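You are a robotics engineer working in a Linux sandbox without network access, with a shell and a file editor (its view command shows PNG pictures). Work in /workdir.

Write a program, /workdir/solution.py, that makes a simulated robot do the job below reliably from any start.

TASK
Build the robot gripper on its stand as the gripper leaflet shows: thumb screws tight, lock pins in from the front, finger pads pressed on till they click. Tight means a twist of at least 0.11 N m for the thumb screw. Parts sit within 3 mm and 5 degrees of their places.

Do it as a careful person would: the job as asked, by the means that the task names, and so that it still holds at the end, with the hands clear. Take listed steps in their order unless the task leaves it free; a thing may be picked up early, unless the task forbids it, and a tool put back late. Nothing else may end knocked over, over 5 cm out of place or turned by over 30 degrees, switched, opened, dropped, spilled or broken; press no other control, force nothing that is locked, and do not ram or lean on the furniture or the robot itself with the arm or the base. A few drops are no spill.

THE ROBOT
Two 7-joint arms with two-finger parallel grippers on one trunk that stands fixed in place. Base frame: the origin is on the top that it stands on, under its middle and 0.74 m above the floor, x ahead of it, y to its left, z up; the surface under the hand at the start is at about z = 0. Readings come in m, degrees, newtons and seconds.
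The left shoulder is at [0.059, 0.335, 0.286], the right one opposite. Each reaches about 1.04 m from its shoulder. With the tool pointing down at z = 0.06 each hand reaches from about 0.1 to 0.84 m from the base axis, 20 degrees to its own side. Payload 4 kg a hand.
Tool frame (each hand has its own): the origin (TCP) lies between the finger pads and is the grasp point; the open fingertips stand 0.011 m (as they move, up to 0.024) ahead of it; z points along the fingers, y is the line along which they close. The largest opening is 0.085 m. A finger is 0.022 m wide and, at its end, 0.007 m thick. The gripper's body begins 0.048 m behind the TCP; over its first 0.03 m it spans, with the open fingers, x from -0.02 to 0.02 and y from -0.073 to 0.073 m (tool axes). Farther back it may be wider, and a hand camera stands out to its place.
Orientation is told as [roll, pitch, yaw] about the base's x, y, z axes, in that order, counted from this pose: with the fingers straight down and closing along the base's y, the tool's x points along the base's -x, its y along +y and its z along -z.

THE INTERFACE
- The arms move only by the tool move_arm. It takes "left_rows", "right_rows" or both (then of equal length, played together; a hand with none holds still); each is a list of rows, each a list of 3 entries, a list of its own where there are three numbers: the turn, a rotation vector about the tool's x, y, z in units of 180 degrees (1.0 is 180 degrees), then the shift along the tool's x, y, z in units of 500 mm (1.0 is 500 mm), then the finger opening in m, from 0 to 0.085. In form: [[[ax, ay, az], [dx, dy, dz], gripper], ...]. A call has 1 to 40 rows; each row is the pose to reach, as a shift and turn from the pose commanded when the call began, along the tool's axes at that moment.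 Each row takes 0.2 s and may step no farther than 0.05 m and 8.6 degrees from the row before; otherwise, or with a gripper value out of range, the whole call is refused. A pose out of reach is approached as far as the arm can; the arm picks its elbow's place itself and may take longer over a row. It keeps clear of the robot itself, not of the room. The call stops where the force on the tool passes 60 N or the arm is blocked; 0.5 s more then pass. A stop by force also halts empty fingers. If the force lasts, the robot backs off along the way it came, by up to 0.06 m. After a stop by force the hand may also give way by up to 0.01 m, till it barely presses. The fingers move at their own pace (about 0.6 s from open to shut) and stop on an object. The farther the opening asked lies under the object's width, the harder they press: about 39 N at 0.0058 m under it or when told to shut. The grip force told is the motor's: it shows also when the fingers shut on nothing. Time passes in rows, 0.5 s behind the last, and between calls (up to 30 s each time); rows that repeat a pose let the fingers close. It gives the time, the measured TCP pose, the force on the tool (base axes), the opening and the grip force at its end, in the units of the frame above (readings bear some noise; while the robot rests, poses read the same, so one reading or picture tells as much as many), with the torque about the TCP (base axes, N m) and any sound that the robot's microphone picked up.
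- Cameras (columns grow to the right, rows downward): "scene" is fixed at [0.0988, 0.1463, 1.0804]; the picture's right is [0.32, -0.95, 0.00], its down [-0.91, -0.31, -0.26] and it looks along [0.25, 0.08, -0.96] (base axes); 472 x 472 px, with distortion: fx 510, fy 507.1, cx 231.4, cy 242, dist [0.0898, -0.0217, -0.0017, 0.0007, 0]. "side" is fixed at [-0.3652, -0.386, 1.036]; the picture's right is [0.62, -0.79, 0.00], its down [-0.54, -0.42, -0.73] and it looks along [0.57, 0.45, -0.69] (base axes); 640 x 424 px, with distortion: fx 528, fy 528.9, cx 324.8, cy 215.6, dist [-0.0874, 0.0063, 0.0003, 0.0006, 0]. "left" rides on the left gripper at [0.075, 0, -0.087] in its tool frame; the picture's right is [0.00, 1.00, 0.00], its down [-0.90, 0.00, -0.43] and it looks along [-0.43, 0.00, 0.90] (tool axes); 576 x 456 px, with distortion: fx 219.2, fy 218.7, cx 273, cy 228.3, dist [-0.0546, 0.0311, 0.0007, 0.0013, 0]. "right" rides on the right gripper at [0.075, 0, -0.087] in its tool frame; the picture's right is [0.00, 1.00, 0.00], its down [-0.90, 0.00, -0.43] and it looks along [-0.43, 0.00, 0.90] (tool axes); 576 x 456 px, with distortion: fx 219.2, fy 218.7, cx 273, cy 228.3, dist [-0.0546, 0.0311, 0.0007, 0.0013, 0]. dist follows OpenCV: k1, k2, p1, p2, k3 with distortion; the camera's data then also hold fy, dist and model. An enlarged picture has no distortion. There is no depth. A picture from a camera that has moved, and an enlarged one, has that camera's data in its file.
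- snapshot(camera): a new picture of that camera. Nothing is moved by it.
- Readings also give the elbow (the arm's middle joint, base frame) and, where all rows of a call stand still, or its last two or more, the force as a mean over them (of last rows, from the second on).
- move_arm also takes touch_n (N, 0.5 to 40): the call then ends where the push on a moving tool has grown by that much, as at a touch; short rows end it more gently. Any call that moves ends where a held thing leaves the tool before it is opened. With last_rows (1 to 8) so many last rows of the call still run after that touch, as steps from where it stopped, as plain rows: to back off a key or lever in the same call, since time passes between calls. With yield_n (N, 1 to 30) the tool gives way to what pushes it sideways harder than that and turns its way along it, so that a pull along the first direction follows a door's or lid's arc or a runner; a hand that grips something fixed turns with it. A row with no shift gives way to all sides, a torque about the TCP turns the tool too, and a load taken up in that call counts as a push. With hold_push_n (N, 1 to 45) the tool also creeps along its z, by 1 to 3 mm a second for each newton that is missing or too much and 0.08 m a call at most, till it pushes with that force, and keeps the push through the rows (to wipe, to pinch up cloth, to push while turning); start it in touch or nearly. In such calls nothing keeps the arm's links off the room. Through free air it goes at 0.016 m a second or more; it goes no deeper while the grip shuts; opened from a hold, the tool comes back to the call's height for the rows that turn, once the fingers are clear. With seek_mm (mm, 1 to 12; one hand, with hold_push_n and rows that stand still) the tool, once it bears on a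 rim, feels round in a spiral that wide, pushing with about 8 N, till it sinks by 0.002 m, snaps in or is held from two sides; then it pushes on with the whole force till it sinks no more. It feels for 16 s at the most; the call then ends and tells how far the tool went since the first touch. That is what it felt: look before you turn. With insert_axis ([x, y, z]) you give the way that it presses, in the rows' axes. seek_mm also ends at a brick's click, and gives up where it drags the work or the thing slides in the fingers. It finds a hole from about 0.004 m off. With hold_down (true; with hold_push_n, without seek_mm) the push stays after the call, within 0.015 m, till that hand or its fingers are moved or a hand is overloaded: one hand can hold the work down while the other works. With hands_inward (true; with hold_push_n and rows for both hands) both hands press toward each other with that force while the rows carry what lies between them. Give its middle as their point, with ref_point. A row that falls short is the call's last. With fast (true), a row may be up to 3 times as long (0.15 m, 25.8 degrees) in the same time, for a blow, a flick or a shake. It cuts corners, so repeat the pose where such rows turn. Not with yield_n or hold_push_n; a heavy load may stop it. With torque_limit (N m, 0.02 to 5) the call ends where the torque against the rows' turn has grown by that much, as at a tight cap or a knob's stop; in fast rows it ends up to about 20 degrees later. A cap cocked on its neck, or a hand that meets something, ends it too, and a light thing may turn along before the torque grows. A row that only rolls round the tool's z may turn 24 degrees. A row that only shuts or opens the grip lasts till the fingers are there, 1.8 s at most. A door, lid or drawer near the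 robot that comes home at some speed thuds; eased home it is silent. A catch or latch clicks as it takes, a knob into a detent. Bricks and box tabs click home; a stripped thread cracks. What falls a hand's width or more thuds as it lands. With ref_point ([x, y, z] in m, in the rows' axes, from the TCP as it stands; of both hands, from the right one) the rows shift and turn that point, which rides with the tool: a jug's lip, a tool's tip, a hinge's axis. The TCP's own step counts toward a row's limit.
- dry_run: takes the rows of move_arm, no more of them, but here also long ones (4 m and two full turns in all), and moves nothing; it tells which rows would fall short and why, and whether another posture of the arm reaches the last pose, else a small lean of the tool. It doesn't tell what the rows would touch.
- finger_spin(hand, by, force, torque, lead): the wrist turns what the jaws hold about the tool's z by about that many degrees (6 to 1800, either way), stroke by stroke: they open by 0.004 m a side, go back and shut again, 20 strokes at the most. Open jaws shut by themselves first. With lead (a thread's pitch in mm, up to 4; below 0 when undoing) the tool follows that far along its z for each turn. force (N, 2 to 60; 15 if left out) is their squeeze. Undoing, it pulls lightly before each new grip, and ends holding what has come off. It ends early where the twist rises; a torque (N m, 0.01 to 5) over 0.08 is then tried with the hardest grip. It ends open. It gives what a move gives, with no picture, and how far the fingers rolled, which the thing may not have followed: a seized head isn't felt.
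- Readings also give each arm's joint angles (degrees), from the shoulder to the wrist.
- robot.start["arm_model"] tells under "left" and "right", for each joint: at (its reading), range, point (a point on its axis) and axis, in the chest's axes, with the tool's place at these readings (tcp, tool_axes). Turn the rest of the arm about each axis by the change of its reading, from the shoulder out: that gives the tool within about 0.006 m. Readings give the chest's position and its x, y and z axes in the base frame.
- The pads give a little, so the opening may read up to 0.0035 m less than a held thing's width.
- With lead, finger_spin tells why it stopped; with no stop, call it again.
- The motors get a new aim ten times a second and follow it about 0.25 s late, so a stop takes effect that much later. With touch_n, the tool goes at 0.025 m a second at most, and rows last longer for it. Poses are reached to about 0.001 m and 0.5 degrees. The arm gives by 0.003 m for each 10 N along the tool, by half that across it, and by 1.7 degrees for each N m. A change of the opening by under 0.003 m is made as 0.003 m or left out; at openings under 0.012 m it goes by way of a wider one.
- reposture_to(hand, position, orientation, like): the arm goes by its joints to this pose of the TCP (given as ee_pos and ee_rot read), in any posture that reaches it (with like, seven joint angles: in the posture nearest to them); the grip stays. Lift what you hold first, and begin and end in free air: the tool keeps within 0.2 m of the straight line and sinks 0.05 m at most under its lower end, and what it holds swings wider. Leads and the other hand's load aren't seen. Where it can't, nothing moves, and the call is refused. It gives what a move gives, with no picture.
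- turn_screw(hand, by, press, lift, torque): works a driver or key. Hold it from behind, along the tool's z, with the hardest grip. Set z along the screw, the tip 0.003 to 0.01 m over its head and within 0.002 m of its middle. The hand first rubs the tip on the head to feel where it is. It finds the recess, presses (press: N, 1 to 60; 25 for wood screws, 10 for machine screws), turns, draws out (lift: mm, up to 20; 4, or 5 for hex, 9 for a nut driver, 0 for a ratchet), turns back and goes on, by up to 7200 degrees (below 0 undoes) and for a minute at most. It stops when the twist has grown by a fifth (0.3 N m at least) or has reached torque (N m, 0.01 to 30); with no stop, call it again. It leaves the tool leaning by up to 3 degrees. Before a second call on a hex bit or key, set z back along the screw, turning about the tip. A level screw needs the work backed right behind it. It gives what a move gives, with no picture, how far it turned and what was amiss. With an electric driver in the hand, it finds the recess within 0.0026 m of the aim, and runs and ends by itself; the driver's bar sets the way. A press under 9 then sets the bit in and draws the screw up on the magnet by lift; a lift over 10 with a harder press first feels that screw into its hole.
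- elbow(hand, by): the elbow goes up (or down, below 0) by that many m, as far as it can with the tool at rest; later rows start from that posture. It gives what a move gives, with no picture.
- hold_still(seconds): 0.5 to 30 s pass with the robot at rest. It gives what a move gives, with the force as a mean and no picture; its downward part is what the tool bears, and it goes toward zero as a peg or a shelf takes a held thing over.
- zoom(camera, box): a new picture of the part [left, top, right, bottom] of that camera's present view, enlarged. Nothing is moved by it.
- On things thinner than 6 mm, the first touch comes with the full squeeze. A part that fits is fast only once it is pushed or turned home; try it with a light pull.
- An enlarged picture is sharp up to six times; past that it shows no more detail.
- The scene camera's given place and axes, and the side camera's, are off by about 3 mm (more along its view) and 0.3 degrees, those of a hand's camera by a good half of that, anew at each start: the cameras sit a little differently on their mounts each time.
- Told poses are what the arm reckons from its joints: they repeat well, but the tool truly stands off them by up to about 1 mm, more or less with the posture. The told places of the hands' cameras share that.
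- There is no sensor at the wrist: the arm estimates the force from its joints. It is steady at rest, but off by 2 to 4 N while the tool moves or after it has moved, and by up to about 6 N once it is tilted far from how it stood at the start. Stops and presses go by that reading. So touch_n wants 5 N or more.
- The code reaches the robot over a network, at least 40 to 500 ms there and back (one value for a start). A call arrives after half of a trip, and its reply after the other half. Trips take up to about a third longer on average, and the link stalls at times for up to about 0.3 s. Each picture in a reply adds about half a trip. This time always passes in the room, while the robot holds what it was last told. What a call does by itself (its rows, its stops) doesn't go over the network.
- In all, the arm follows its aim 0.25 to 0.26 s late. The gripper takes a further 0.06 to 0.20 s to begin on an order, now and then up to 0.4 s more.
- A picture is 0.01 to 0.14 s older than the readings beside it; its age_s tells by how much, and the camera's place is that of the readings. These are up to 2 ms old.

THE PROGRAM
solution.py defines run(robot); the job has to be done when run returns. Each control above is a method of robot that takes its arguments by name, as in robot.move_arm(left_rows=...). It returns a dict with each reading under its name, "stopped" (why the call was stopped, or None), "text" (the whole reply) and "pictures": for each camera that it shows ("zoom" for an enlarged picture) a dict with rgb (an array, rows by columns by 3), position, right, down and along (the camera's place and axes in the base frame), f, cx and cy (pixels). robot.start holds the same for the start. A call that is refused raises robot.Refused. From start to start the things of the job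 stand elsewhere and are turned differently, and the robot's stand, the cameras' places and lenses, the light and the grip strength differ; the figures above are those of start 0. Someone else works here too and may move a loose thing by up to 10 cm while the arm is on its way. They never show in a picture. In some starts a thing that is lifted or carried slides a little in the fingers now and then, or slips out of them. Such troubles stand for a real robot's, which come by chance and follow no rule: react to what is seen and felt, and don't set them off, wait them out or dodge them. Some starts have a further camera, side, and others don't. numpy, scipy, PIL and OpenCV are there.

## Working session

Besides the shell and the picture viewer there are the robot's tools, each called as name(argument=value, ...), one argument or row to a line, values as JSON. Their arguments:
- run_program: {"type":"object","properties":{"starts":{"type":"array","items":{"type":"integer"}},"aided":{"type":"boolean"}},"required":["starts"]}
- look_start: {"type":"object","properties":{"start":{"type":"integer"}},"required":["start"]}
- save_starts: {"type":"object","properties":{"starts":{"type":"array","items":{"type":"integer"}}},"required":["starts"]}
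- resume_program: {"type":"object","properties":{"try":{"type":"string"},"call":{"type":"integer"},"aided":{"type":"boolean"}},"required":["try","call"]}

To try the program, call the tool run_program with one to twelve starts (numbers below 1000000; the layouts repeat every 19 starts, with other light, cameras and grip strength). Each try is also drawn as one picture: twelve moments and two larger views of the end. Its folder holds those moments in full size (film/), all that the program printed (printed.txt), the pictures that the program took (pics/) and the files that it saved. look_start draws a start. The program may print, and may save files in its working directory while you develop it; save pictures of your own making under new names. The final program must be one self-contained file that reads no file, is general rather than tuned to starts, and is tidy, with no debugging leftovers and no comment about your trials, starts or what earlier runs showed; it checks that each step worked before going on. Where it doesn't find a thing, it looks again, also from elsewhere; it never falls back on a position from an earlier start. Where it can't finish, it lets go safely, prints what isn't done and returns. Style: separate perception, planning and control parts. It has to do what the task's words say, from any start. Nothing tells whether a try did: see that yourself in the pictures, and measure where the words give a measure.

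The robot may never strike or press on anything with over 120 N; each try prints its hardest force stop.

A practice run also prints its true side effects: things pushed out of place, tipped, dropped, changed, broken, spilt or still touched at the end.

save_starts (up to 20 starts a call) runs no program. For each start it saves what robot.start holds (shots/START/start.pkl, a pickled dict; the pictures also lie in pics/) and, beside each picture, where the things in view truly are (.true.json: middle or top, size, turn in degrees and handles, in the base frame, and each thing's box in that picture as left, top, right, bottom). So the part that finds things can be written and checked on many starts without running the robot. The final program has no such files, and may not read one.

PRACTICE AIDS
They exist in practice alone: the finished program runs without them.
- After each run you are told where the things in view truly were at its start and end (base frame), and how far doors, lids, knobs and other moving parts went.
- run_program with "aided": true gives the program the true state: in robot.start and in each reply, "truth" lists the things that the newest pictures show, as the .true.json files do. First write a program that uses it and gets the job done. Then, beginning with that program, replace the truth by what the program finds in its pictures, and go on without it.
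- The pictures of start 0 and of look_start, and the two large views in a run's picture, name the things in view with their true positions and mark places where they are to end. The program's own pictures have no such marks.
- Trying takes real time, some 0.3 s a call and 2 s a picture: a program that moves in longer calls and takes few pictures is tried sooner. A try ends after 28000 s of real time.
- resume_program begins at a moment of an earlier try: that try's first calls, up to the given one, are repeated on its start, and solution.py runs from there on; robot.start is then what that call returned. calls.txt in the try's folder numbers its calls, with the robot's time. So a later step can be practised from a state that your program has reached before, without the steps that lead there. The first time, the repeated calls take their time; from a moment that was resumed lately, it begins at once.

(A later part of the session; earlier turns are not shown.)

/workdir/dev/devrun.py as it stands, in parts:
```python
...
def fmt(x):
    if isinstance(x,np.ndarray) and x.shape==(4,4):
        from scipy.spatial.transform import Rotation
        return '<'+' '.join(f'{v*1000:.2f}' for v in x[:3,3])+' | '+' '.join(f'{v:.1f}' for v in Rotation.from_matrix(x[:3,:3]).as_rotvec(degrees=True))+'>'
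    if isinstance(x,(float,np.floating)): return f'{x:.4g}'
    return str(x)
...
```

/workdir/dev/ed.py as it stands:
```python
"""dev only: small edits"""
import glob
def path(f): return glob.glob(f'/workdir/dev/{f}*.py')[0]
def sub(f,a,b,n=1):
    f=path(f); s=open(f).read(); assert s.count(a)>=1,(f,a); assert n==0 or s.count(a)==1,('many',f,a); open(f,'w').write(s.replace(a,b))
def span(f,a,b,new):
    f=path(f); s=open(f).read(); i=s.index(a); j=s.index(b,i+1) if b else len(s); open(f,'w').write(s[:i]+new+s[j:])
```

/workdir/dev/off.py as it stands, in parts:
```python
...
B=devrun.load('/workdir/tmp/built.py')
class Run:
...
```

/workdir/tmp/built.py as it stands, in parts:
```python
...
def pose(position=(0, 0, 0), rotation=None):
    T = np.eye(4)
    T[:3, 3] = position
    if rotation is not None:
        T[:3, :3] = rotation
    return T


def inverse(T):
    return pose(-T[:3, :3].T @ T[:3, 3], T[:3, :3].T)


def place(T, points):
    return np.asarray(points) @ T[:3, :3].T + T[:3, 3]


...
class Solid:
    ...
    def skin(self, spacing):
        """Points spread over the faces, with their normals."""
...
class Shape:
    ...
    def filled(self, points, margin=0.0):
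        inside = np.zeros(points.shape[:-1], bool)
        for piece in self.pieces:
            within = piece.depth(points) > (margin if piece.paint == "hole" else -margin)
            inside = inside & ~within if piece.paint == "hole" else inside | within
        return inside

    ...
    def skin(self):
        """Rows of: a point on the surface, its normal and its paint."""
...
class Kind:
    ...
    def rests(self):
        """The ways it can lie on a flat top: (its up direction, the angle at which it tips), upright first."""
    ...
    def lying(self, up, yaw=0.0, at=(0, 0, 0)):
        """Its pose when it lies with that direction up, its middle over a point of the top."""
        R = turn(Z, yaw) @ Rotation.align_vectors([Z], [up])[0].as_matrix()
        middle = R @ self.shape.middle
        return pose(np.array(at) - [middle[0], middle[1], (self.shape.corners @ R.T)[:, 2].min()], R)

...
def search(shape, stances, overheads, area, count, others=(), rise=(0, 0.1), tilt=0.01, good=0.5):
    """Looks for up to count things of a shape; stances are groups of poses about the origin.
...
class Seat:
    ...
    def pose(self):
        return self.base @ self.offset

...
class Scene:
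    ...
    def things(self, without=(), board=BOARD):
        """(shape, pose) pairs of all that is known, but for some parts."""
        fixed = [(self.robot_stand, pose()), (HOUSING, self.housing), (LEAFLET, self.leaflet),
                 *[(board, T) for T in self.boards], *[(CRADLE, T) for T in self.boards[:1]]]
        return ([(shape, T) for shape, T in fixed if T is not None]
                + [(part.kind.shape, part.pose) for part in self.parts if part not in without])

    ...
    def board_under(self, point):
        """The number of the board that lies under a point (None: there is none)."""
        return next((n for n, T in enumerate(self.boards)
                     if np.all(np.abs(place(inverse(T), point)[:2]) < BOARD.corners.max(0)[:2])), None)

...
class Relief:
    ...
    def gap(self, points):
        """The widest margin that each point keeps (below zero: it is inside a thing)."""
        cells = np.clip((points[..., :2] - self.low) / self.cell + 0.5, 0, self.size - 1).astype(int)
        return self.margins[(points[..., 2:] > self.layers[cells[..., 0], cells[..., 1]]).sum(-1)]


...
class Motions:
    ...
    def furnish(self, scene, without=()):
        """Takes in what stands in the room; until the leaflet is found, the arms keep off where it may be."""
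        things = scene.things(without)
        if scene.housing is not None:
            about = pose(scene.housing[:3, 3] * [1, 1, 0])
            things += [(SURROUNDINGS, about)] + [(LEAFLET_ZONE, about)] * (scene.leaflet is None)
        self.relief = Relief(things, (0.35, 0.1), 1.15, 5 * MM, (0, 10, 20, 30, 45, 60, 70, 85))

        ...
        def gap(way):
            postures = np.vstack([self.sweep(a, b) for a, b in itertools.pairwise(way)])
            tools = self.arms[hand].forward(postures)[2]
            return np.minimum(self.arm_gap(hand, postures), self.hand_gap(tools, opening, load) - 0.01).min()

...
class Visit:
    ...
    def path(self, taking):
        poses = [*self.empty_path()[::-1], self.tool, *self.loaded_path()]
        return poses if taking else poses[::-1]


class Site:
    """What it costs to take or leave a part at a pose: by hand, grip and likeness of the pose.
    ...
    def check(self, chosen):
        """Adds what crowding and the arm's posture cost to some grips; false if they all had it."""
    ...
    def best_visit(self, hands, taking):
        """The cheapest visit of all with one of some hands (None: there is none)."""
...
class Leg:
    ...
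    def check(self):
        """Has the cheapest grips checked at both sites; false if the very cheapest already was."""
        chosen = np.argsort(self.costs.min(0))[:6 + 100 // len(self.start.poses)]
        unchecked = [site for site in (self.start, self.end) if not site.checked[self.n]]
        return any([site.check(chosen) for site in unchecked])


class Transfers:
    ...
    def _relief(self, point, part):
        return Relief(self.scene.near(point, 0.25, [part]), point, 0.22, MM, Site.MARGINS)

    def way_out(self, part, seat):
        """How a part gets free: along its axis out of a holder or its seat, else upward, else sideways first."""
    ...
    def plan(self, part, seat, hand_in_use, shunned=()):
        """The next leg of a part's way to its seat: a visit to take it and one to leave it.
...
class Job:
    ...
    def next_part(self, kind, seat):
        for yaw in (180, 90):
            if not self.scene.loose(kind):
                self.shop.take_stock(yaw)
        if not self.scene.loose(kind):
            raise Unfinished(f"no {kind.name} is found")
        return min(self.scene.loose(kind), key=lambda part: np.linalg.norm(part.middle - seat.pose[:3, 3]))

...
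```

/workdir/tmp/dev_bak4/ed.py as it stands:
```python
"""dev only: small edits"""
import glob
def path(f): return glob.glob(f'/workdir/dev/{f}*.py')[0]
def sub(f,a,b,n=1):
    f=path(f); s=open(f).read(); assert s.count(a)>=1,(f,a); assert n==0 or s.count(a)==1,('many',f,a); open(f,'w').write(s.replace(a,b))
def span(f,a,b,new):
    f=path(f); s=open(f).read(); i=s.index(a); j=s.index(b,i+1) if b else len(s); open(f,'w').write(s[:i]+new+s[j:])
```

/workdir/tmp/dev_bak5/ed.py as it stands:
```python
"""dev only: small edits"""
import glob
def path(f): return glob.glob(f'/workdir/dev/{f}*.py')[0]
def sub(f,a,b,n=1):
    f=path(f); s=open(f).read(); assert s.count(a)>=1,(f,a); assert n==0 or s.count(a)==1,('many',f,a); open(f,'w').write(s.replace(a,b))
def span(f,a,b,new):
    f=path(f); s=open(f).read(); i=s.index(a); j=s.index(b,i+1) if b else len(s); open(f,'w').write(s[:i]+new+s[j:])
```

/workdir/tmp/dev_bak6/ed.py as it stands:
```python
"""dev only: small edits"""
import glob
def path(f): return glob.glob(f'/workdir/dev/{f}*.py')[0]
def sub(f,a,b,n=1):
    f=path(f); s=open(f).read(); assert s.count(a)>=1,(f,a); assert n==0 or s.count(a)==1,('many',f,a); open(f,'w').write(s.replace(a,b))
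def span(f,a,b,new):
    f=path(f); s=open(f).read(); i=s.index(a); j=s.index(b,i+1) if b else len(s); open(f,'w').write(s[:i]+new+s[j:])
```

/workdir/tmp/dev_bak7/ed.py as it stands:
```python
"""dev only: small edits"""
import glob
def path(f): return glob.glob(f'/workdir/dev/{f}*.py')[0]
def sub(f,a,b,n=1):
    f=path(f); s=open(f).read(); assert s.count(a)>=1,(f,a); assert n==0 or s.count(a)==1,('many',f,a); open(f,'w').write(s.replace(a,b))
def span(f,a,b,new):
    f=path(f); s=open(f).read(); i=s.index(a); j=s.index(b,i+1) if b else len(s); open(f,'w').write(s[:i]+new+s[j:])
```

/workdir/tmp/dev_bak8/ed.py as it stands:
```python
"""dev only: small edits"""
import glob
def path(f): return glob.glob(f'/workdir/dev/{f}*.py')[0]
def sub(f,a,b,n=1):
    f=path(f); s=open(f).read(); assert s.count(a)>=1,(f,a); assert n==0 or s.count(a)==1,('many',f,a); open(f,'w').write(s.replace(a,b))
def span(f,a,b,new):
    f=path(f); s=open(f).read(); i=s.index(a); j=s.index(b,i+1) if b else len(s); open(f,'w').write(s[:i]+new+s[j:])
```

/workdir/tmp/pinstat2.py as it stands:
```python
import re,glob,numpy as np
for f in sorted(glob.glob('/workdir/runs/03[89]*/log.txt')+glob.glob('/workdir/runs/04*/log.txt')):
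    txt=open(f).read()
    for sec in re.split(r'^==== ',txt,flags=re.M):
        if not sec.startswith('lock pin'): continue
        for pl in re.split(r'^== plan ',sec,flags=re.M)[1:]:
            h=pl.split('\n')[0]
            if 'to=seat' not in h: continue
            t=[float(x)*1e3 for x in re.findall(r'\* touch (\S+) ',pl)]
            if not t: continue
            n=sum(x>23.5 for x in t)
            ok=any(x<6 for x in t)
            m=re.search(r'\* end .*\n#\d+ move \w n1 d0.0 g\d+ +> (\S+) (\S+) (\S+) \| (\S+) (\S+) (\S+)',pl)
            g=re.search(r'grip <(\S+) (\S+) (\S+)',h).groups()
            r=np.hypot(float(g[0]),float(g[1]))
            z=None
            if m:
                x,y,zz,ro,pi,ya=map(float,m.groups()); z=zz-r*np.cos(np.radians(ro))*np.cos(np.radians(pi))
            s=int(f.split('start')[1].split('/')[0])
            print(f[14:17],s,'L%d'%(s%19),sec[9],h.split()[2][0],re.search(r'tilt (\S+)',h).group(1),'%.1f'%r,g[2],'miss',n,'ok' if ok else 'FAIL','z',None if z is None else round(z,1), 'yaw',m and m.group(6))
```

```bash
cd /workdir; cp -r dev tmp/dev_bak9; cat > tmp/mc.py <<'E'
import sys; sys.path.insert(0,'/workdir/dev')
from off import *
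import time,io,contextlib
runs=['044_start2010','044_start2012','044_start2015','044_start2019','044_start2020','044_start2023','044_start2025','044_start2028','043_start2002','043_start2007']
def cases(kindname,count):
    rng=np.random.default_rng(len(kindname))
    for i in range(count):
        run=runs[i%len(runs)]; r=Run(run)
        k,n=re.findall(rf'^==== {kindname} (\d) \(state_(\d+)\)',r.log,re.M)[0]
        job=r.job(int(n)); sc=job.scene; kind=next(K for K in B.STEPS if K.name==kindname)
        seat=sc.seat(kind,0); part=job.next_part(kind,seat); a,b=part.middle,seat.pose[:3,3]
        others=sc.things([part]); 
        for _ in range(3000):
            p=a+(b-a)*rng.random()+rng.normal(0,.06,3); p[2]=0
            w=np.array([t for _,t in kind.rests]); up=kind.rests[rng.choice(len(w),p=w/w.sum())][0]
            p[2]=B.BOARD_TOP*(sc.board_under(p) is not None)
            T=kind.lying(up,rng.uniform(0,360),p); skin=B.place(T,kind.shape.skin[::3,:3])
            near=lambda m,dz=0: any(s.filled(B.place(B.inverse(P),skin[skin[:,2]>p[2]+dz]),m).any() for s,P in others)
            rel=job.transfers._relief(p,part)
            if near(-0.0003) or (rel.gap(skin+0.001*B.Z)<0).any(): continue
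            if (rel.gap(skin[skin[:,2]>p[2]+.002]+0.012*B.Z)<0.012).any() or rng.random()<.05: break
        part.pose=T
        yield run,job,part,seat,up
for kindname in sys.argv[2:]:
    bad=0;t=time.time()
    for i,(run,job,part,seat,up) in enumerate(cases(kindname,int(sys.argv[1]))):
        try:
            with contextlib.redirect_stdout(io.StringIO()): job.transfers.plan(part,seat,'left',[])
        except B.Trouble:
            bad+=1; sc=job.scene; m=part.middle
            print('  ',kindname,i,run[-4:],'up',up.round(1),'vs housing',((m-sc.housing[:3,3])[:2]*1e3).round(),'leaflet y',round(B.place(B.inverse(sc.leaflet),m)[1]*1e3),'board',sc.board_under(m),flush=True)
    print(kindname,'fails',bad,'of',sys.argv[1],round(time.time()-t),'s',flush=True)
E
(timeout 280 python tmp/mc.py 20 finger "lock pin" sensor pinion > tmp/mc1.txt 2>&1 &) ; sleep 3; timeout 280 python tmp/mc.py 20 rack "finger pad" "thumb screw" "wrist camera" > tmp/mc2.txt 2>&1; sleep 2; cat tmp/mc1.txt tmp/mc2.txt
```

```text
   finger 7 2028 up [-0.   1.  -0.1] vs housing [ 16. -88.] leaflet y -146 board None
   finger 17 2028 up [-0.   1.  -0.1] vs housing [ 63. -90.] leaflet y -100 board None
finger fails 2 of 20 33 s
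   lock pin 12 2015 up [ 0.  0. -1.] vs housing [-57.  -8.] leaflet y -214 board None
lock pin fails 1 of 20 45 s
   sensor 0 2010 up [-0.  1. -0.] vs housing [-63.  51.] leaflet y -232 board None
   sensor 13 2019 up [1. 0. 0.] vs housing [-55.  43.] leaflet y -245 board None
sensor fails 2 of 20 53 s
   pinion 19 2007 up [ 0.9  0.2 -0.5] vs housing [-73. -89.] leaflet y -276 board 0
pinion fails 1 of 20 39 s
   rack 0 2010 up [1. 0. 0.] vs housing [ -49. -113.] leaflet y -207 board None
   rack 1 2012 up [-0.   0.9 -0.5] vs housing [90. 39.] leaflet y -71 board None
rack fails 2 of 20 21 s
   finger pad 1 2012 up [1. 0. 0.] vs housing [-6. 95.] leaflet y -161 board 1
   finger pad 10 2010 up [1. 0. 0.] vs housing [82. 82.] leaflet y -90 board None
   finger pad 19 2007 up [0. 0. 1.] vs housing [-52.  75.] leaflet y -247 board None
finger pad fails 3 of 20 44 s
thumb screw fails 0 of 20 61 s
wrist camera fails 0 of 20 70 s
```

```bash
cd /workdir; python - <<'E'
import sys; sys.path.insert(0,'dev')
from ed import sub
sub('m12','''[((11.9, 15, (11.5, 35)), 0, 0), ((11, 15.9, (11.5, 35)), 1, 0.5), ((17.8, (-8, 7.9), (0, 11.5)), 0, 3)],''',
'''[((11.9, 15, (11.5, 35)), 0, 0), ((11, 15.9, (11.5, 35)), 1, 0.5), ((17.8, (-8, 7.9), (0, 11.5)), 0, 3),
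             (((22, 55), (-21.7, -10.3), (0, 11.5)), 1, 10), (((22, 55), (-21.7, -13), (0, 11.5)), 2, 10)],''')
sub('m12','''               ((20, 25.8, (2, 23)), 1, 1)],''','''               ((20, 25.8, (2, 23)), 1, 1), ((22, 23, (2, 23)), 0, 4)],''')
sub('m12','''((12, 20.9, (2, 20.5)), 1, 0.2)],''','''((12, 20.9, (2, 20.5)), 1, 0.2), ((12, 18, (0, 22)), 2, 10)],''')
sub('m12','''[((12, 8, (20, 39)), 0, 0), ((10, 10, (20, 39)), 1, 0.3)],''','''[((12, 8, (20, 39)), 0, 0), ((10, 10, (20, 39)), 1, 0.3),
               ((12, 8, (1, 20)), 0, 10), ((10, 10, (1, 20)), 1, 10)],''')
E
(timeout 280 python tmp/mc.py 20 finger sensor  > tmp/mc1.txt 2>&1 &) ; sleep 3; timeout 280 python tmp/mc.py 20 rack "finger pad" > tmp/mc2.txt 2>&1; sleep 15; cat tmp/mc1.txt tmp/mc2.txt; cat > tmp/t7.py <<'E'
import sys; sys.path.insert(0,'/workdir/dev')
from off import *
import time
r=Run('044_start2013'); job=r.job(340); sc=job.scene
seat=sc.seat(B.FINGER,0); part=job.next_part(B.FINGER,seat)
part.pose=B.pose(np.array([373.85,-133.99,28.42])/1000,B.Rotation.from_rotvec([-65.7,103.4,-74.1],degrees=True).as_matrix())
for k in range(4):
    t=time.time(); a,b,stop=job.transfers.plan(part,seat,'left',[]); print(a.hand,fmt(a.tool),fmt(b.tool),fmt(b.part_pose),stop is seat,round(time.time()-t,1))
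    if stop is seat: break
    part.pose=b.part_pose
E
python tmp/t7.py
```

```text
finger fails 0 of 20 29 s
   sensor 0 2010 up [-0.  1. -0.] vs housing [-63.  51.] leaflet y -232 board None
   sensor 13 2019 up [1. 0. 0.] vs housing [-55.  43.] leaflet y -245 board None
sensor fails 2 of 20 50 s
   rack 0 2010 up [1. 0. 0.] vs housing [ -49. -113.] leaflet y -207 board None
   rack 1 2012 up [-0.   0.9 -0.5] vs housing [90. 39.] leaflet y -71 board None
rack fails 2 of 20 26 s
   finger pad 1 2012 up [1. 0. 0.] vs housing [-6. 95.] leaflet y -161 board 1
   finger pad 19 2007 up [0. 0. 1.] vs housing [-52.  75.] leaflet y -247 board None
finger pad fails 2 of 20 48 s
left <385.53 -139.49 41.43 | -38.1 -172.4 -1.6> <129.72 -118.09 31.27 | -179.6 0.0 11.4> <139.95 -118.09 16.06 | -74.9 -74.9 65.5> False 3.2
left <78.51 -103.14 31.12 | -0.0 -172.7 -0.0> <465.55 228.93 31.12 | -123.5 -123.5 -7.9> <450.60 167.50 16.06 | -97.7 -0.0 -0.0> False 2.3
left <465.55 242.90 30.24 | 105.6 105.6 -36.1> <34.90 -138.05 72.81 | -0.0 -120.0 -0.0> <10.72 -153.00 0.00 | 0.0 0.0 90.0> False 1.1
left <10.72 -141.50 55.39 | 127.3 -127.3 -0.0> <257.15 -16.56 131.39 | -127.3 -127.3 0.0> <257.13 -5.05 76.00 | -0.0 0.0 -90.0> True 0.5
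```

```bash
cd /workdir; sed -i 's/^for kindname in sys.argv\[2:\]:/if os.environ.get("OLD"):\n    for K in B.STEPS: K.pinches=[p for p in K.pinches if p[2]<4]\nfor kindname in sys.argv[2:]:/' tmp/mc.py; (OLD=1 timeout 400 python tmp/mc.py 70 rack sensor  > tmp/mc1.txt 2>&1 &) ; sleep 3; timeout 400 python tmp/mc.py 70 rack sensor > tmp/mc2.txt 2>&1; sleep 1; cat tmp/mc1.txt; echo; cat tmp/mc2.txt
```

```text
   rack 0 2010 up [1. 0. 0.] vs housing [ -49. -113.] leaflet y -207 board None
   rack 1 2012 up [-0.   0.9 -0.5] vs housing [90. 39.] leaflet y -71 board None
   rack 31 2012 up [-0.  1. -0.] vs housing [ -3. 116.] leaflet y -156 board 1
   rack 48 2002 up [1. 0. 0.] vs housing [-73.  21.] leaflet y -249 board None
   rack 69 2007 up [-0.3 -0.9  0. ] vs housing [-12.  99.] leaflet y -206 board None
rack fails 5 of 70 94 s
   sensor 0 2010 up [-0.  1. -0.] vs housing [-63.  51.] leaflet y -232 board None
   sensor 13 2019 up [1. 0. 0.] vs housing [-55.  43.] leaflet y -245 board None
   sensor 28 2002 up [-0.  1. -0.] vs housing [ 21. 114.] leaflet y -151 board 1
   sensor 29 2007 up [-0.  1. -0.] vs housing [ -9. 164.] leaflet y -200 board None
   sensor 30 2010 up [-0.  1. -0.] vs housing [-64. -21.] leaflet y -228 board None
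   sensor 33 2019 up [-0.  1. -0.] vs housing [-69.  16.] leaflet y -255 board None
   sensor 38 2002 up [-0.  1. -0.] vs housing [-48.  80.] leaflet y -221 board None
   sensor 40 2010 up [-0.  1. -0.] vs housing [-17.  92.] leaflet y -189 board 1
   sensor 52 2015 up [-0.  1. -0.] vs housing [-49. 176.] leaflet y -199 board 1
   sensor 55 2023 up [1. 0. 0.] vs housing [-33. 196.] leaflet y -211 board None
   sensor 61 2012 up [-0.  1. -0.] vs housing [ 43. 142.] leaflet y -107 board 1
   sensor 62 2015 up [1. 0. 0.] vs housing [-12. 105.] leaflet y -165 board None
sensor fails 12 of 70 162 s

   rack 0 2010 up [1. 0. 0.] vs housing [ -49. -113.] leaflet y -207 board None
   rack 1 2012 up [-0.   0.9 -0.5] vs housing [90. 39.] leaflet y -71 board None
   rack 31 2012 up [-0.  1. -0.] vs housing [ -3. 116.] leaflet y -156 board 1
   rack 48 2002 up [1. 0. 0.] vs housing [-73.  21.] leaflet y -249 board None
   rack 69 2007 up [-0.3 -0.9  0. ] vs housing [-12.  99.] leaflet y -206 board None
rack fails 5 of 70 95 s
   sensor 0 2010 up [-0.  1. -0.] vs housing [-63.  51.] leaflet y -232 board None
   sensor 13 2019 up [1. 0. 0.] vs housing [-55.  43.] leaflet y -245 board None
   sensor 28 2002 up [-0.  1. -0.] vs housing [ 21. 114.] leaflet y -151 board 1
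   sensor 30 2010 up [-0.  1. -0.] vs housing [-64. -21.] leaflet y -228 board None
   sensor 33 2019 up [-0.  1. -0.] vs housing [-69.  16.] leaflet y -255 board None
   sensor 40 2010 up [-0.  1. -0.] vs housing [-17.  92.] leaflet y -189 board 1
   sensor 61 2012 up [-0.  1. -0.] vs housing [ 43. 142.] leaflet y -107 board 1
   sensor 62 2015 up [1. 0. 0.] vs housing [-12. 105.] leaflet y -165 board None
sensor fails 8 of 70 200 s
```

```bash
cd /workdir; python - <<'E'
import sys; sys.path.insert(0,'dev')
from ed import sub
sub('m12','''             (((22, 55), (-21.7, -10.3), (0, 11.5)), 1, 10), (((22, 55), (-21.7, -13), (0, 11.5)), 2, 10)],''','''             (((-8.9, 62.9), (-21.7, -14.6), (0, 11.5)), 0, 10)],''')
sub('m12','''((12, 8, (1, 20)), 0, 10), ((10, 10, (1, 20)), 1, 10)],''','''((12, 8, (1, 20)), 0, 10), ((10, 10, (1, 20)), 1, 10), ((7, 7, (0, 49)), 2, 10)],''')
E
(timeout 400 python tmp/mc.py 70 rack  > tmp/mc1.txt 2>&1 &) ; sleep 3; timeout 400 python tmp/mc.py 42 sensor > tmp/mc2.txt 2>&1; sleep 1; cat tmp/mc1.txt; echo; cat tmp/mc2.txt
```

```text
   rack 0 2010 up [1. 0. 0.] vs housing [ -49. -113.] leaflet y -207 board None
   rack 1 2012 up [-0.   0.9 -0.5] vs housing [90. 39.] leaflet y -71 board None
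   rack 31 2012 up [-0.  1. -0.] vs housing [ -3. 116.] leaflet y -156 board 1
   rack 48 2002 up [1. 0. 0.] vs housing [-73.  21.] leaflet y -249 board None
   rack 69 2007 up [-0.3 -0.9  0. ] vs housing [-12.  99.] leaflet y -206 board None
rack fails 5 of 70 100 s

   sensor 0 2010 up [-0.  1. -0.] vs housing [-63.  51.] leaflet y -232 board None
   sensor 13 2019 up [1. 0. 0.] vs housing [-55.  43.] leaflet y -245 board None
   sensor 30 2010 up [-0.  1. -0.] vs housing [-64. -21.] leaflet y -228 board None
   sensor 33 2019 up [-0.  1. -0.] vs housing [-69.  16.] leaflet y -255 board None
   sensor 40 2010 up [-0.  1. -0.] vs housing [-17.  92.] leaflet y -189 board 1
sensor fails 5 of 42 114 s
```

```bash
cd /workdir; cat > tmp/mc3.py <<'E'
import sys
src=open('/workdir/tmp/mc.py').read().split('if os.environ')[0]; exec(src)
name=sys.argv[1]; want=[int(x) for x in sys.argv[2].split(',')]
for i,(run,job,part,seat,up) in enumerate(cases(name,max(want)+1)):
    if i not in want: continue
    tr=job.transfers; sc=job.scene; tr.motions.furnish(sc)
    way=tr.way_out(part,seat); rel=tr._relief(part.middle,part)
    st0=B.Site(part.kind,part.pose,rel,way,tr.TAKING,None); n0=np.isfinite(st0.cost).any((0,2)).sum(); N=len(st0.cost[0])
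    st0.check(np.arange(N)); n1=np.isfinite(st0.cost).any((0,2)).sum()
    st=B.Site(part.kind,part.pose,rel,way,0.005,None); st.check(np.arange(N)); n3=np.isfinite(st.cost).any((0,2)).sum()
    st=B.Site(part.kind,part.pose,rel,way,tr.TAKING,tr.motions); st.check(np.arange(N)); n2=np.isfinite(st.cost).any((0,2)).sum()
    v=st.best_visit(B.HANDS,True)
    print(name,i,fmt(B.inverse(sc.housing)@part.pose),'way',np.round(way,3).tolist(),'tilt ok',n0,'room',n1,'(narrow',n3,') strain',n2,'route',v is not None,flush=True)
E
(python tmp/mc3.py rack 0,1,31,48,69 > tmp/mc1.txt 2>&1 &); sleep 3; python tmp/mc3.py sensor 0,13,30,33,40; sleep 5; cat tmp/mc1.txt
```

```text
sensor 0 <-68.53 -46.33 -65.03 | 84.4 36.9 37.0> way [[0.0, 0.0, 0.02]] tilt ok 2366 room 0 (narrow 3 ) strain 0 route False
sensor 13 <-67.47 -56.85 -64.04 | -124.6 -5.6 -124.6> way [[0.0, 0.0, 0.02]] tilt ok 2766 room 0 (narrow 0 ) strain 0 route False
sensor 30 <-2.96 -62.80 -65.04 | 70.2 67.9 67.9> way [[0.0, 0.0, 0.02]] tilt ok 2366 room 0 (narrow 0 ) strain 0 route False
sensor 33 <3.70 -54.07 -65.03 | 82.8 -41.8 -41.8> way [[0.0, 0.0, 0.02]] tilt ok 2366 room 6 (narrow 15 ) strain 6 route False
sensor 40 <-82.40 -39.38 -57.03 | 22.9 -114.9 -115.0> way [[0.0, 0.0, 0.02]] tilt ok 2366 room 0 (narrow 0 ) strain 0 route False
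rack 0 <114.16 -29.42 -61.11 | 50.2 -79.5 50.1> way [[0.0, 0.0, 0.02]] tilt ok 232 room 0 (narrow 1 ) strain 0 route False
rack 1 <-49.39 62.88 -45.43 | 88.4 93.1 54.3> way [[0.0, 0.0, 0.02]] tilt ok 1476 room 0 (narrow 0 ) strain 0 route False
rack 31 <-91.91 -25.53 -40.31 | 10.3 122.2 122.3> way [[0.0, 0.0, 0.02]] tilt ok 1554 room 0 (narrow 0 ) strain 0 route False
rack 48 <-39.17 -77.00 -61.11 | 123.2 -8.5 123.2> way [[0.0, 0.0, 0.02]] tilt ok 232 room 0 (narrow 2 ) strain 0 route False
rack 69 <-112.52 18.16 -59.48 | -49.1 82.3 -59.9> way [[0.0, 0.0, 0.02]] tilt ok 782 room 0 (narrow 0 ) strain 0 route False
```

```bash
cd /workdir; python - <<'E'
import sys; sys.path.insert(0,'dev')
from ed import sub
sub('m12','''((17.8, (-8, 7.9), (0, 11.5)), 0, 3),
             (((-8.9, 62.9), (-21.7, -14.6), (0, 11.5)), 0, 10)],''','''((17.8, (-8, 7.9), (0, 11.5)), 0, 3)],''')
E
diff -r dev tmp/dev_bak9 -x __pycache__; python tmp/pinstat2.py | grep '^044'; dev/final tmp/final.py; awk 'length>120{print FILENAME":"NR": "length}' tmp/final.py; grep -n '^!!' runs/044_start2020/log.txt | cut -c1-150; grep -n 'found rack\|^==== rack\|^==== cover' runs/044_start2020/log.txt
```

```text
diff -r -x __pycache__ dev/m12_kinds.py tmp/dev_bak9/m12_kinds.py
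103c103
<                ((20, 25.8, (2, 23)), 1, 1), ((22, 23, (2, 23)), 0, 4)],
---
>                ((20, 25.8, (2, 23)), 1, 1)],
109c109
<            [((14.7, 18, (2, 20.5)), 0, 0), ((12, 20.9, (2, 20.5)), 1, 0.2), ((12, 18, (0, 22)), 2, 10)],
---
>            [((14.7, 18, (2, 20.5)), 0, 0), ((12, 20.9, (2, 20.5)), 1, 0.2)],
112,113c112
<               [((12, 8, (20, 39)), 0, 0), ((10, 10, (20, 39)), 1, 0.3),
<                ((12, 8, (1, 20)), 0, 10), ((10, 10, (1, 20)), 1, 10), ((7, 7, (0, 49)), 2, 10)],
---
>               [((12, 8, (20, 39)), 0, 0), ((10, 10, (20, 39)), 1, 0.3)],
044 2010 L15 0 r 1>15 21.5 18.00 miss 0 ok z 84.5 yaw -0.6
044 2010 L15 1 l 7>0 21.5 18.00 miss 0 ok z 84.1 yaw 0.2
044 2012 L17 0 l 15>15 21.5 18.00 miss 0 ok z 84.6 yaw -0.6
044 2012 L17 1 l 1>0 18.0 18.00 miss 0 ok z 84.3 yaw 0.1
044 2015 L1 0 l 30>15 21.5 18.00 miss 0 ok z 85.1 yaw -0.5
044 2015 L1 1 r 7>15 21.5 18.00 miss 1 ok z 84.4 yaw 0.0
044 2019 L5 0 l 30>15 21.5 18.00 miss 0 ok z 85.0 yaw -0.7
044 2019 L5 1 r 45>0 21.5 18.00 miss 0 ok z 85.1 yaw -0.5
044 2020 L6 0 l 1>15 21.5 18.00 miss 0 ok z 85.3 yaw -0.5
044 2020 L6 1 r 15>0 18.0 18.00 miss 0 ok z 87.6 yaw 0.3
044 2023 L9 0 r 45>15 21.5 18.00 miss 0 ok z 84.8 yaw 1.0
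044 2023 L9 1 r 1>0 18.0 18.00 miss 0 ok z 84.6 yaw 0.4
044 2024 L10 0 l 15>15 21.5 18.00 miss 0 ok z 84.7 yaw -0.6
044 2024 L10 1 r 15>0 18.0 18.00 miss 0 ok z 86.2 yaw -0.2
044 2025 L11 0 r 1>15 21.5 18.00 miss 0 ok z 89.7 yaw -0.5
044 2025 L11 1 r 30>0 20.0 18.00 miss 0 ok z 84.7 yaw 0.3
044 2028 L14 0 l 15>15 21.5 18.00 miss 0 ok z 84.6 yaw 0.2
044 2028 L14 1 r 1>0 18.0 18.00 miss 0 ok z 84.3 yaw -0.5
2840 lines
tmp/final.py:955: 127
tmp/final.py:1281: 122
tmp/final.py:1283: 121
tmp/final.py:1725: 123
tmp/final.py:1875: 124
tmp/final.py:1961: 122
tmp/final.py:2280: 123
tmp/final.py:2281: 125
145:!! Looking again: the rack isn't where it was.
184:!! Trying again: the right arm was stopped on its way (stopped (right hand): the held thing left the tool; the commanded pose is now the measured 
185:!! Looking again: the rack has slipped out of the fingers.
216:!! Looking again: the rack isn't where it was.
244:!! Looking again: the rack isn't where it was.
1450:!! The gripper is built.
72:  * found rack 0.8119 <207.68 -112.35 0.33 | -0.4 -0.1 165.9>
73:  * found rack 0.7312 <543.19 275.37 0.47 | 1.2 0.0 39.2>
132:==== rack 0 (state_93) cpu 119
156:  * found rack 0.7891 <242.31 -62.38 1.12 | 0.6 4.3 175.4>
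197:  * found rack 0.7994 <292.15 -109.65 0.39 | -1.5 3.0 -137.3>
225:  * found rack 0.7475 <292.97 -110.40 1.77 | 1.4 -5.6 -137.4>
340:  * found rack 0.82 <292.37 -108.78 0.20 | -0.8 1.3 -137.0>
429:==== rack 1 (state_310) cpu 521
490:==== cover 0 (state_347) cpu 527
```

```bash
cd /workdir; python - <<'E'
import ast,re,collections
s=open('tmp/final.py').read(); t=ast.parse(s)
words=collections.Counter(re.findall(r'[A-Za-z_]\w*',s))
names=set()
for n in ast.walk(t):
    if isinstance(n,(ast.FunctionDef,ast.ClassDef)): names.add(n.name)
    elif isinstance(n,ast.Name) and isinstance(n.ctx,ast.Store): names.add(n.id)
    elif isinstance(n,ast.Attribute) and isinstance(n.ctx,ast.Store): names.add(n.attr)
    elif isinstance(n,ast.arg): names.add(n.arg)
    elif isinstance(n,ast.alias): names.add((n.asname or n.name).split('.')[0])
print('used once:',sorted(x for x in names if words[x]<2))
print([l for l in s.split('\n') if re.search(r'open\(|pickle|truth|import |print\(|TODO|debug|trial|start \d',l)])
E
sed -n 1,40p tmp/final.py; grep -n '^# ' tmp/final.py | grep -v '====='
```

```text
used once: []
['import copy', 'import functools', 'import itertools', 'import cv2', 'import numpy as np', 'from scipy.spatial import ConvexHull', 'from scipy.spatial.transform import Rotation', '                print(f"Looking again: {lost}.")', '                print(f"Trying again: {trouble}.")', '            print(f"Giving up: {reason} ({type(reason).__name__}).")', '        print(f"Not done: {\', \'.join(names)}." if names else "The gripper is built.")']
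"""Builds the robot gripper on its stand, step by step as its leaflet shows.

The file has five parts: geometry and the shapes of the things, perception
(finding those shapes in pictures), planning (grasps, postures, paths), control
(the robot's calls) and the job itself. Poses are 4 x 4 matrices in the base
frame and lengths are in metres, unless a name or a comment says otherwise.
"""
import copy
import functools
import itertools

import cv2
import numpy as np
from scipy.spatial import ConvexHull
from scipy.spatial.transform import Rotation

cv2.setNumThreads(1)

# ============================================================================
# Geometry
# ============================================================================

MM = 0.001
X, Y, Z = np.eye(3)
HANDS = ("left", "right")
TOOL_DOWN = np.diag([-1.0, 1.0, -1.0])


def unit(v):
    v = np.asarray(v, float)
    return v / np.maximum(np.linalg.norm(v, axis=-1, keepdims=True), 1e-12)


def turn(axis, degrees):
    return Rotation.from_rotvec(unit(axis) * np.radians(degrees)).as_matrix()


def pose(position=(0, 0, 0), rotation=None):
    T = np.eye(4)
    T[:3, 3] = position
20:# Geometry
87:# Shapes
553:# Perception
1311:# Planning
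2018:# Control
2634:# The job
```

```bash
cd /workdir; sed -n '/^==== lock pin 0/,/^==== lock pin 1/p' runs/044_start2025/log.txt | cut -c1-130 | sed -n '/touch 0.02/,/misfit/p' | grep -v 'zoom\|repo\|housing' | head -24; sed -n 197,245p runs/044_start2020/log.txt | cut -c1-130 | grep -v 'repo'
```

```text
  * touch 0.02039 <-0.09 0.32 20.39 | -0.2 -0.1 0.1>
  * like 0.9825
#432 move r n15 d21.5 g0 touch=6 > 328.2 94.1 110.5 | -0.1 2.9 -0.5 F -0.7 0.6 -3.8 w12.7  
  * touch -0.001029 <-0.28 0.47 -1.03 | 0.2 -0.1 0.1>
#433 move r n4 d3.0 g0  > 330.2 94.6 110.3 | -0.1 2.9 -0.4 F -1.9 0.6 -3.4 w12.7  
  * press 0.002097 1.89 0
#434 move r n4 d3.0 g0  > 330.4 94.7 110.4 | -0.3 3.2 -0.4 F -6.3 -0.4 -2.2 w12.5  
  * press 0.002296 6.29 0
#435 move r n4 d3.0 g0  > 330.6 94.8 110.4 | -0.3 3.4 -0.3 F -9.7 -0.8 0.3 w12.5  
  * press 0.002496 9.697 0
#436 move r n4 d6.5 g0  > 330.1 94.7 110.3 | -0.1 2.8 -0.5 F -0.7 1.2 -3.8 w12.5  
  * push -0.002972 <0.33 0.63 -2.97 | 0.1 -0.1 0.1>
  * end -0.002972 <0.33 0.63 -2.97 | 0.1 -0.1 0.1>
#437 move r n1 d0.0 g18  > 331.3 94.9 111.2 | -0.1 2.8 -0.5 F 0.7 -0.3 -1.4 w17.5  
#439 move r n2 d20.0 g18  > 331.1 94.7 131.0 | -0.1 2.8 -0.5 F 0.7 0.7 -1.6 w17.5  
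#440 move r n1 d40.0 g18  > 333.8 94.5 170.8 | 0.0 2.8 -0.5 F 1.0 0.0 -2.0 w17.5  
#442 move r n2 d49.2 g18  > 333.2 93.9 220.4 | 0.0 2.8 -0.5 F 0.1 0.5 -1.7 w17.5  
#444 move r n1 d0.0 g85  > 297.0 59.3 239.7 | -15.9 -23.2 63.7 F 0.8 0.7 -1.3 w85.3  
#447 move r n1 d0.0 g85  > 330.0 114.5 236.9 | -19.8 -21.0 0.7 F 0.5 1.8 -1.5 w85.3  
  * seated lock pin 0.8284 0.8834 0.6129
  * misfit <-0.41 0.01 0.07 | 0.1 -0.7 -0.0>
  * found rack 0.7994 <292.15 -109.65 0.39 | -1.5 3.0 -137.3>
== plan rack left w=15.9 tilt 5>4 to=seat grip <1.50 0.00 44.64 | -0.0 -176.0 -0.0> 0.7s
#136 move l n1 d0.0 g27  > 291.7 -116.8 220.4 | -2.6 4.0 -137.7 F 1.6 0.5 -1.1 w26.7  
#137 zoom
  . rack n=1 e=0.76 p=1.00 s=1.00 by <-0.43 -0.25 -0.26 | 2.4 0.2 0.2>
  . rack n=1 e=0.77 p=1.00 s=1.00 by <0.08 -0.08 -0.35 | -0.0 -0.0 0.0>
  . rack n=1 e=0.77 p=1.00 s=1.00 by <0.03 -0.08 -0.18 | -0.3 0.0 0.0>
#138 move l n3 d115.8 g27  > 287.9 -112.9 104.1 | 0.1 3.8 -137.0 F 1.0 -1.4 0.1 w26.7  
#139 zoom
  . rack n=2 e=0.80 p=1.00 s=1.00 by <0.11 0.01 -0.13 | -0.3 0.0 0.0>
  . rack n=2 e=0.80 p=1.00 s=1.00 by <-0.02 0.00 0.06 | -0.0 -0.0 -0.0>
  . rack n=1 e=0.84 p=1.00 s=0.99 by <0.00 -0.05 -0.02 | -0.2 0.0 0.1>
#140 move l n1 d30.0 g27  > 290.4 -111.9 74.5 | 0.1 3.8 -137.0 F 0.3 -0.8 -0.9 w26.7  
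#141 move l n8 d30.0 g27 touch=8 > 291.3 -110.4 44.6 | 0.1 3.8 -137.0 F -0.2 -1.2 0.2 w26.7  
#142 zoom
  . rack n=3 e=0.39 p=1.00 s=1.00 by <1.20 -0.81 -0.86 | -1.6 -1.6 -4.5>
  . rack n=3 e=0.36 p=1.00 s=1.00 by <-0.27 0.04 -0.25 | -0.0 -0.0 -0.9>
  . rack n=1 e=0.47 p=1.00 s=0.79 by <0.32 -0.60 -0.29 | -1.4 -0.6 0.3>
!! Looking again: the rack isn't where it was.
#143 move l n1 d0.0 g27  > 291.2 -110.3 44.5 | 0.1 3.8 -137.0 F -0.3 -1.1 0.3 w26.7  
#144 move l n10 d175.6 g27  > 287.7 -113.0 220.8 | 0.2 3.8 -137.0 F 0.4 -0.7 -1.6 w26.7  
#146 move l n1 d0.0 g85  > 121.9 -126.9 282.3 | -16.5 20.3 146.3 F 1.1 0.3 -1.4 w85.1  
#147 zoom
#149 move l n1 d0.0 g85  > 252.5 -73.1 315.8 | 7.4 -10.5 -121.7 F -1.1 0.2 -0.4 w85.1  
#150 zoom
  * found rack 0.7475 <292.97 -110.40 1.77 | 1.4 -5.6 -137.4>
== plan rack left w=15.9 tilt 6>4 to=seat grip <1.50 0.00 44.64 | -0.0 -176.0 -0.0> 0.7s
#152 move l n1 d0.0 g27  > 283.8 -107.5 220.1 | 4.3 3.4 -137.4 F 1.0 -0.1 -0.1 w27.1  
#153 zoom
  . rack n=1 e=0.77 p=1.00 s=1.00 by <-0.33 -1.44 -0.61 | -3.9 0.5 0.3>
  . rack n=1 e=0.78 p=1.00 s=1.00 by <0.10 0.00 -0.45 | 0.0 0.0 0.1>
  . rack n=1 e=0.79 p=1.00 s=1.00 by <-0.00 0.04 -0.00 | 0.2 0.1 -0.0>
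#154 move l n3 d115.2 g27  > 287.4 -112.6 105.1 | 0.0 4.2 -137.3 F 0.2 0.2 -0.4 w27.1  
#155 zoom
  . rack n=2 e=0.80 p=1.00 s=1.00 by <0.10 0.12 -0.19 | 0.1 0.0 -0.1>
  . rack n=2 e=0.80 p=1.00 s=1.00 by <0.04 -0.01 -0.12 | 0.0 0.0 0.0>
  . rack n=1 e=0.81 p=1.00 s=1.00 by <0.02 0.02 -0.02 | -0.0 0.0 -0.1>
#156 move l n1 d30.3 g27  > 289.4 -111.8 74.8 | 0.0 4.2 -137.3 F 1.2 -0.5 -0.7 w27.1  
#157 move l n8 d30.0 g27 touch=8 > 291.1 -110.4 44.7 | 0.0 4.2 -137.3 F -0.5 -0.6 -1.2 w27.1  
#158 zoom
  . rack n=3 e=0.39 p=1.00 s=1.00 by <1.04 -0.69 -1.02 | -1.7 -1.6 -4.6>
  . rack n=3 e=0.37 p=1.00 s=1.00 by <-0.20 0.03 -0.45 | -0.0 -0.0 -0.6>
  . rack n=1 e=0.48 p=1.00 s=0.81 by <0.30 -0.49 -0.34 | -1.4 -0.6 0.1>
!! Looking again: the rack isn't where it was.
#159 move l n1 d0.0 g27  > 291.0 -110.4 44.7 | 0.0 4.2 -137.3 F -0.5 -0.7 -1.2 w27.1  
```

```bash
cd /workdir; cat dev/final; ls runs | tail -12; dev/final tmp/final.py; wc -l tmp/final.py; awk 'length>120 {print FILENAME": "FNR": "$0}' dev/m*.py
```

```text
#!/usr/bin/env python
import sys,re; sys.path.insert(0,'/workdir/dev')
import build
s=build.build().replace('def note(*words):\n    pass\n\n\n','')
s=re.sub(r'^ *note\(.*\n','',s,flags=re.M)
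compile(s,'solution.py','exec'); assert not re.search(r'(?<!_)note\(',s)
open(sys.argv[1] if len(sys.argv)>1 else '/workdir/solution.py','w').write(s); print(len(s.split('\n')),'lines')
043_start2008
043_start2009
044_start2010
044_start2012
044_start2013
044_start2015
044_start2019
044_start2020
044_start2023
044_start2024
044_start2025
044_start2028
2840 lines
2839 tmp/final.py
dev/m21_search.py: 198:         if views and (score > 0.85 * max(s for s, _ in shaken) or sum(s.score > good for s in distinct(shape, found)) < count):
dev/m22_scene.py: 300:             hold.view.matches(place(hold.pose, points), along @ hold.pose[:3, :3].T, 0.8 * MM) for hold in (before, self))
dev/m22_scene.py: 302:         both = saturate(np.minimum(was[:, :, None], now[:, None])) * (np.abs(old[:, :, None] - new[:, None]) < 0.25 * MM)
dev/m33_grasp.py: 46:         room = np.interp(within[:, 2], [-0.0775, tip - 0.0445, tip - 0.036], [0.004, width / 2 - MM, width / 2 + 0.6 * MM])
dev/m33_grasp.py: 196:             steps = np.vstack([np.linspace(a, b, 13)[1:] for a, b in itertools.pairwise([0 * Z, *way, way[-1] + 0.06 * Z])])
dev/m33_grasp.py: 282:                 visit = Site(kind, T, relief, [0.02 * Z], self.TAKING, self.motions, grips=grip).best_visit([hand], False)
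dev/m41_hands.py: 106:             sights = (self.scene.housing[:3, :3] @ turn(Z, yaw) @ turn(X, lean) @ -Z for lean in (35, 22) for yaw in sides)
dev/m41_hands.py: 107:             found = next(filter(None, (self.motions.viewpoint(self.postures, point, sight, 0.25) for sight in sights)), None)
dev/meas.py: 18:         for q,ww in zip(px,w[ok]): cv2.circle(im,(int(q[0]*16),int(q[1]*16)),14,[(255,0,255),(255,255,0),(0,0,255)][k%3],-1,cv2.LINE_AA,4)
dev/meas.py: 27: def fitdims(make,P,free,T,views,sig=(3,3,2,2,1.5,1,1,.7,.5,.4,.3,.25,.2,.2,.2),pv=0.5,mount=None,tilt=0.3,psig=1.0,others=(),verbose=True):
dev/meas.py: 28:     """make(P)->Shape; pv per-view translation prior in mm; mount: (t mm, r deg) prior to fit shared camera correction"""
dev/meas.py: 52:                     j=cKDTree(d.edges[:,:3]+0.2*MM*(d.edges[:,6:9]+d.edges[:,9:12])).query(sh.edges[ch,:3]+0.2*MM*(sh.edges[ch,6:9]+sh.edges[ch,9:12]))[1]
dev/meas.py: 58:             H+=J.T@(J*ww[:,None]); g+=J.T@(ww*r); sc.append((w*(st*np.exp(-0.5*(off/s)**2)).max(1)).sum()/w.sum()); rs.append(np.sqrt((w*conf*r*r).sum()/(w*conf).sum())/MM)
dev/meas.py: 68:         print('T',T[:3,3]*1000,Rotation.from_matrix(T[:3,:3]).as_euler('xyz',degrees=True)); print('score',np.array(sc),'rms',np.array(rs))
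```

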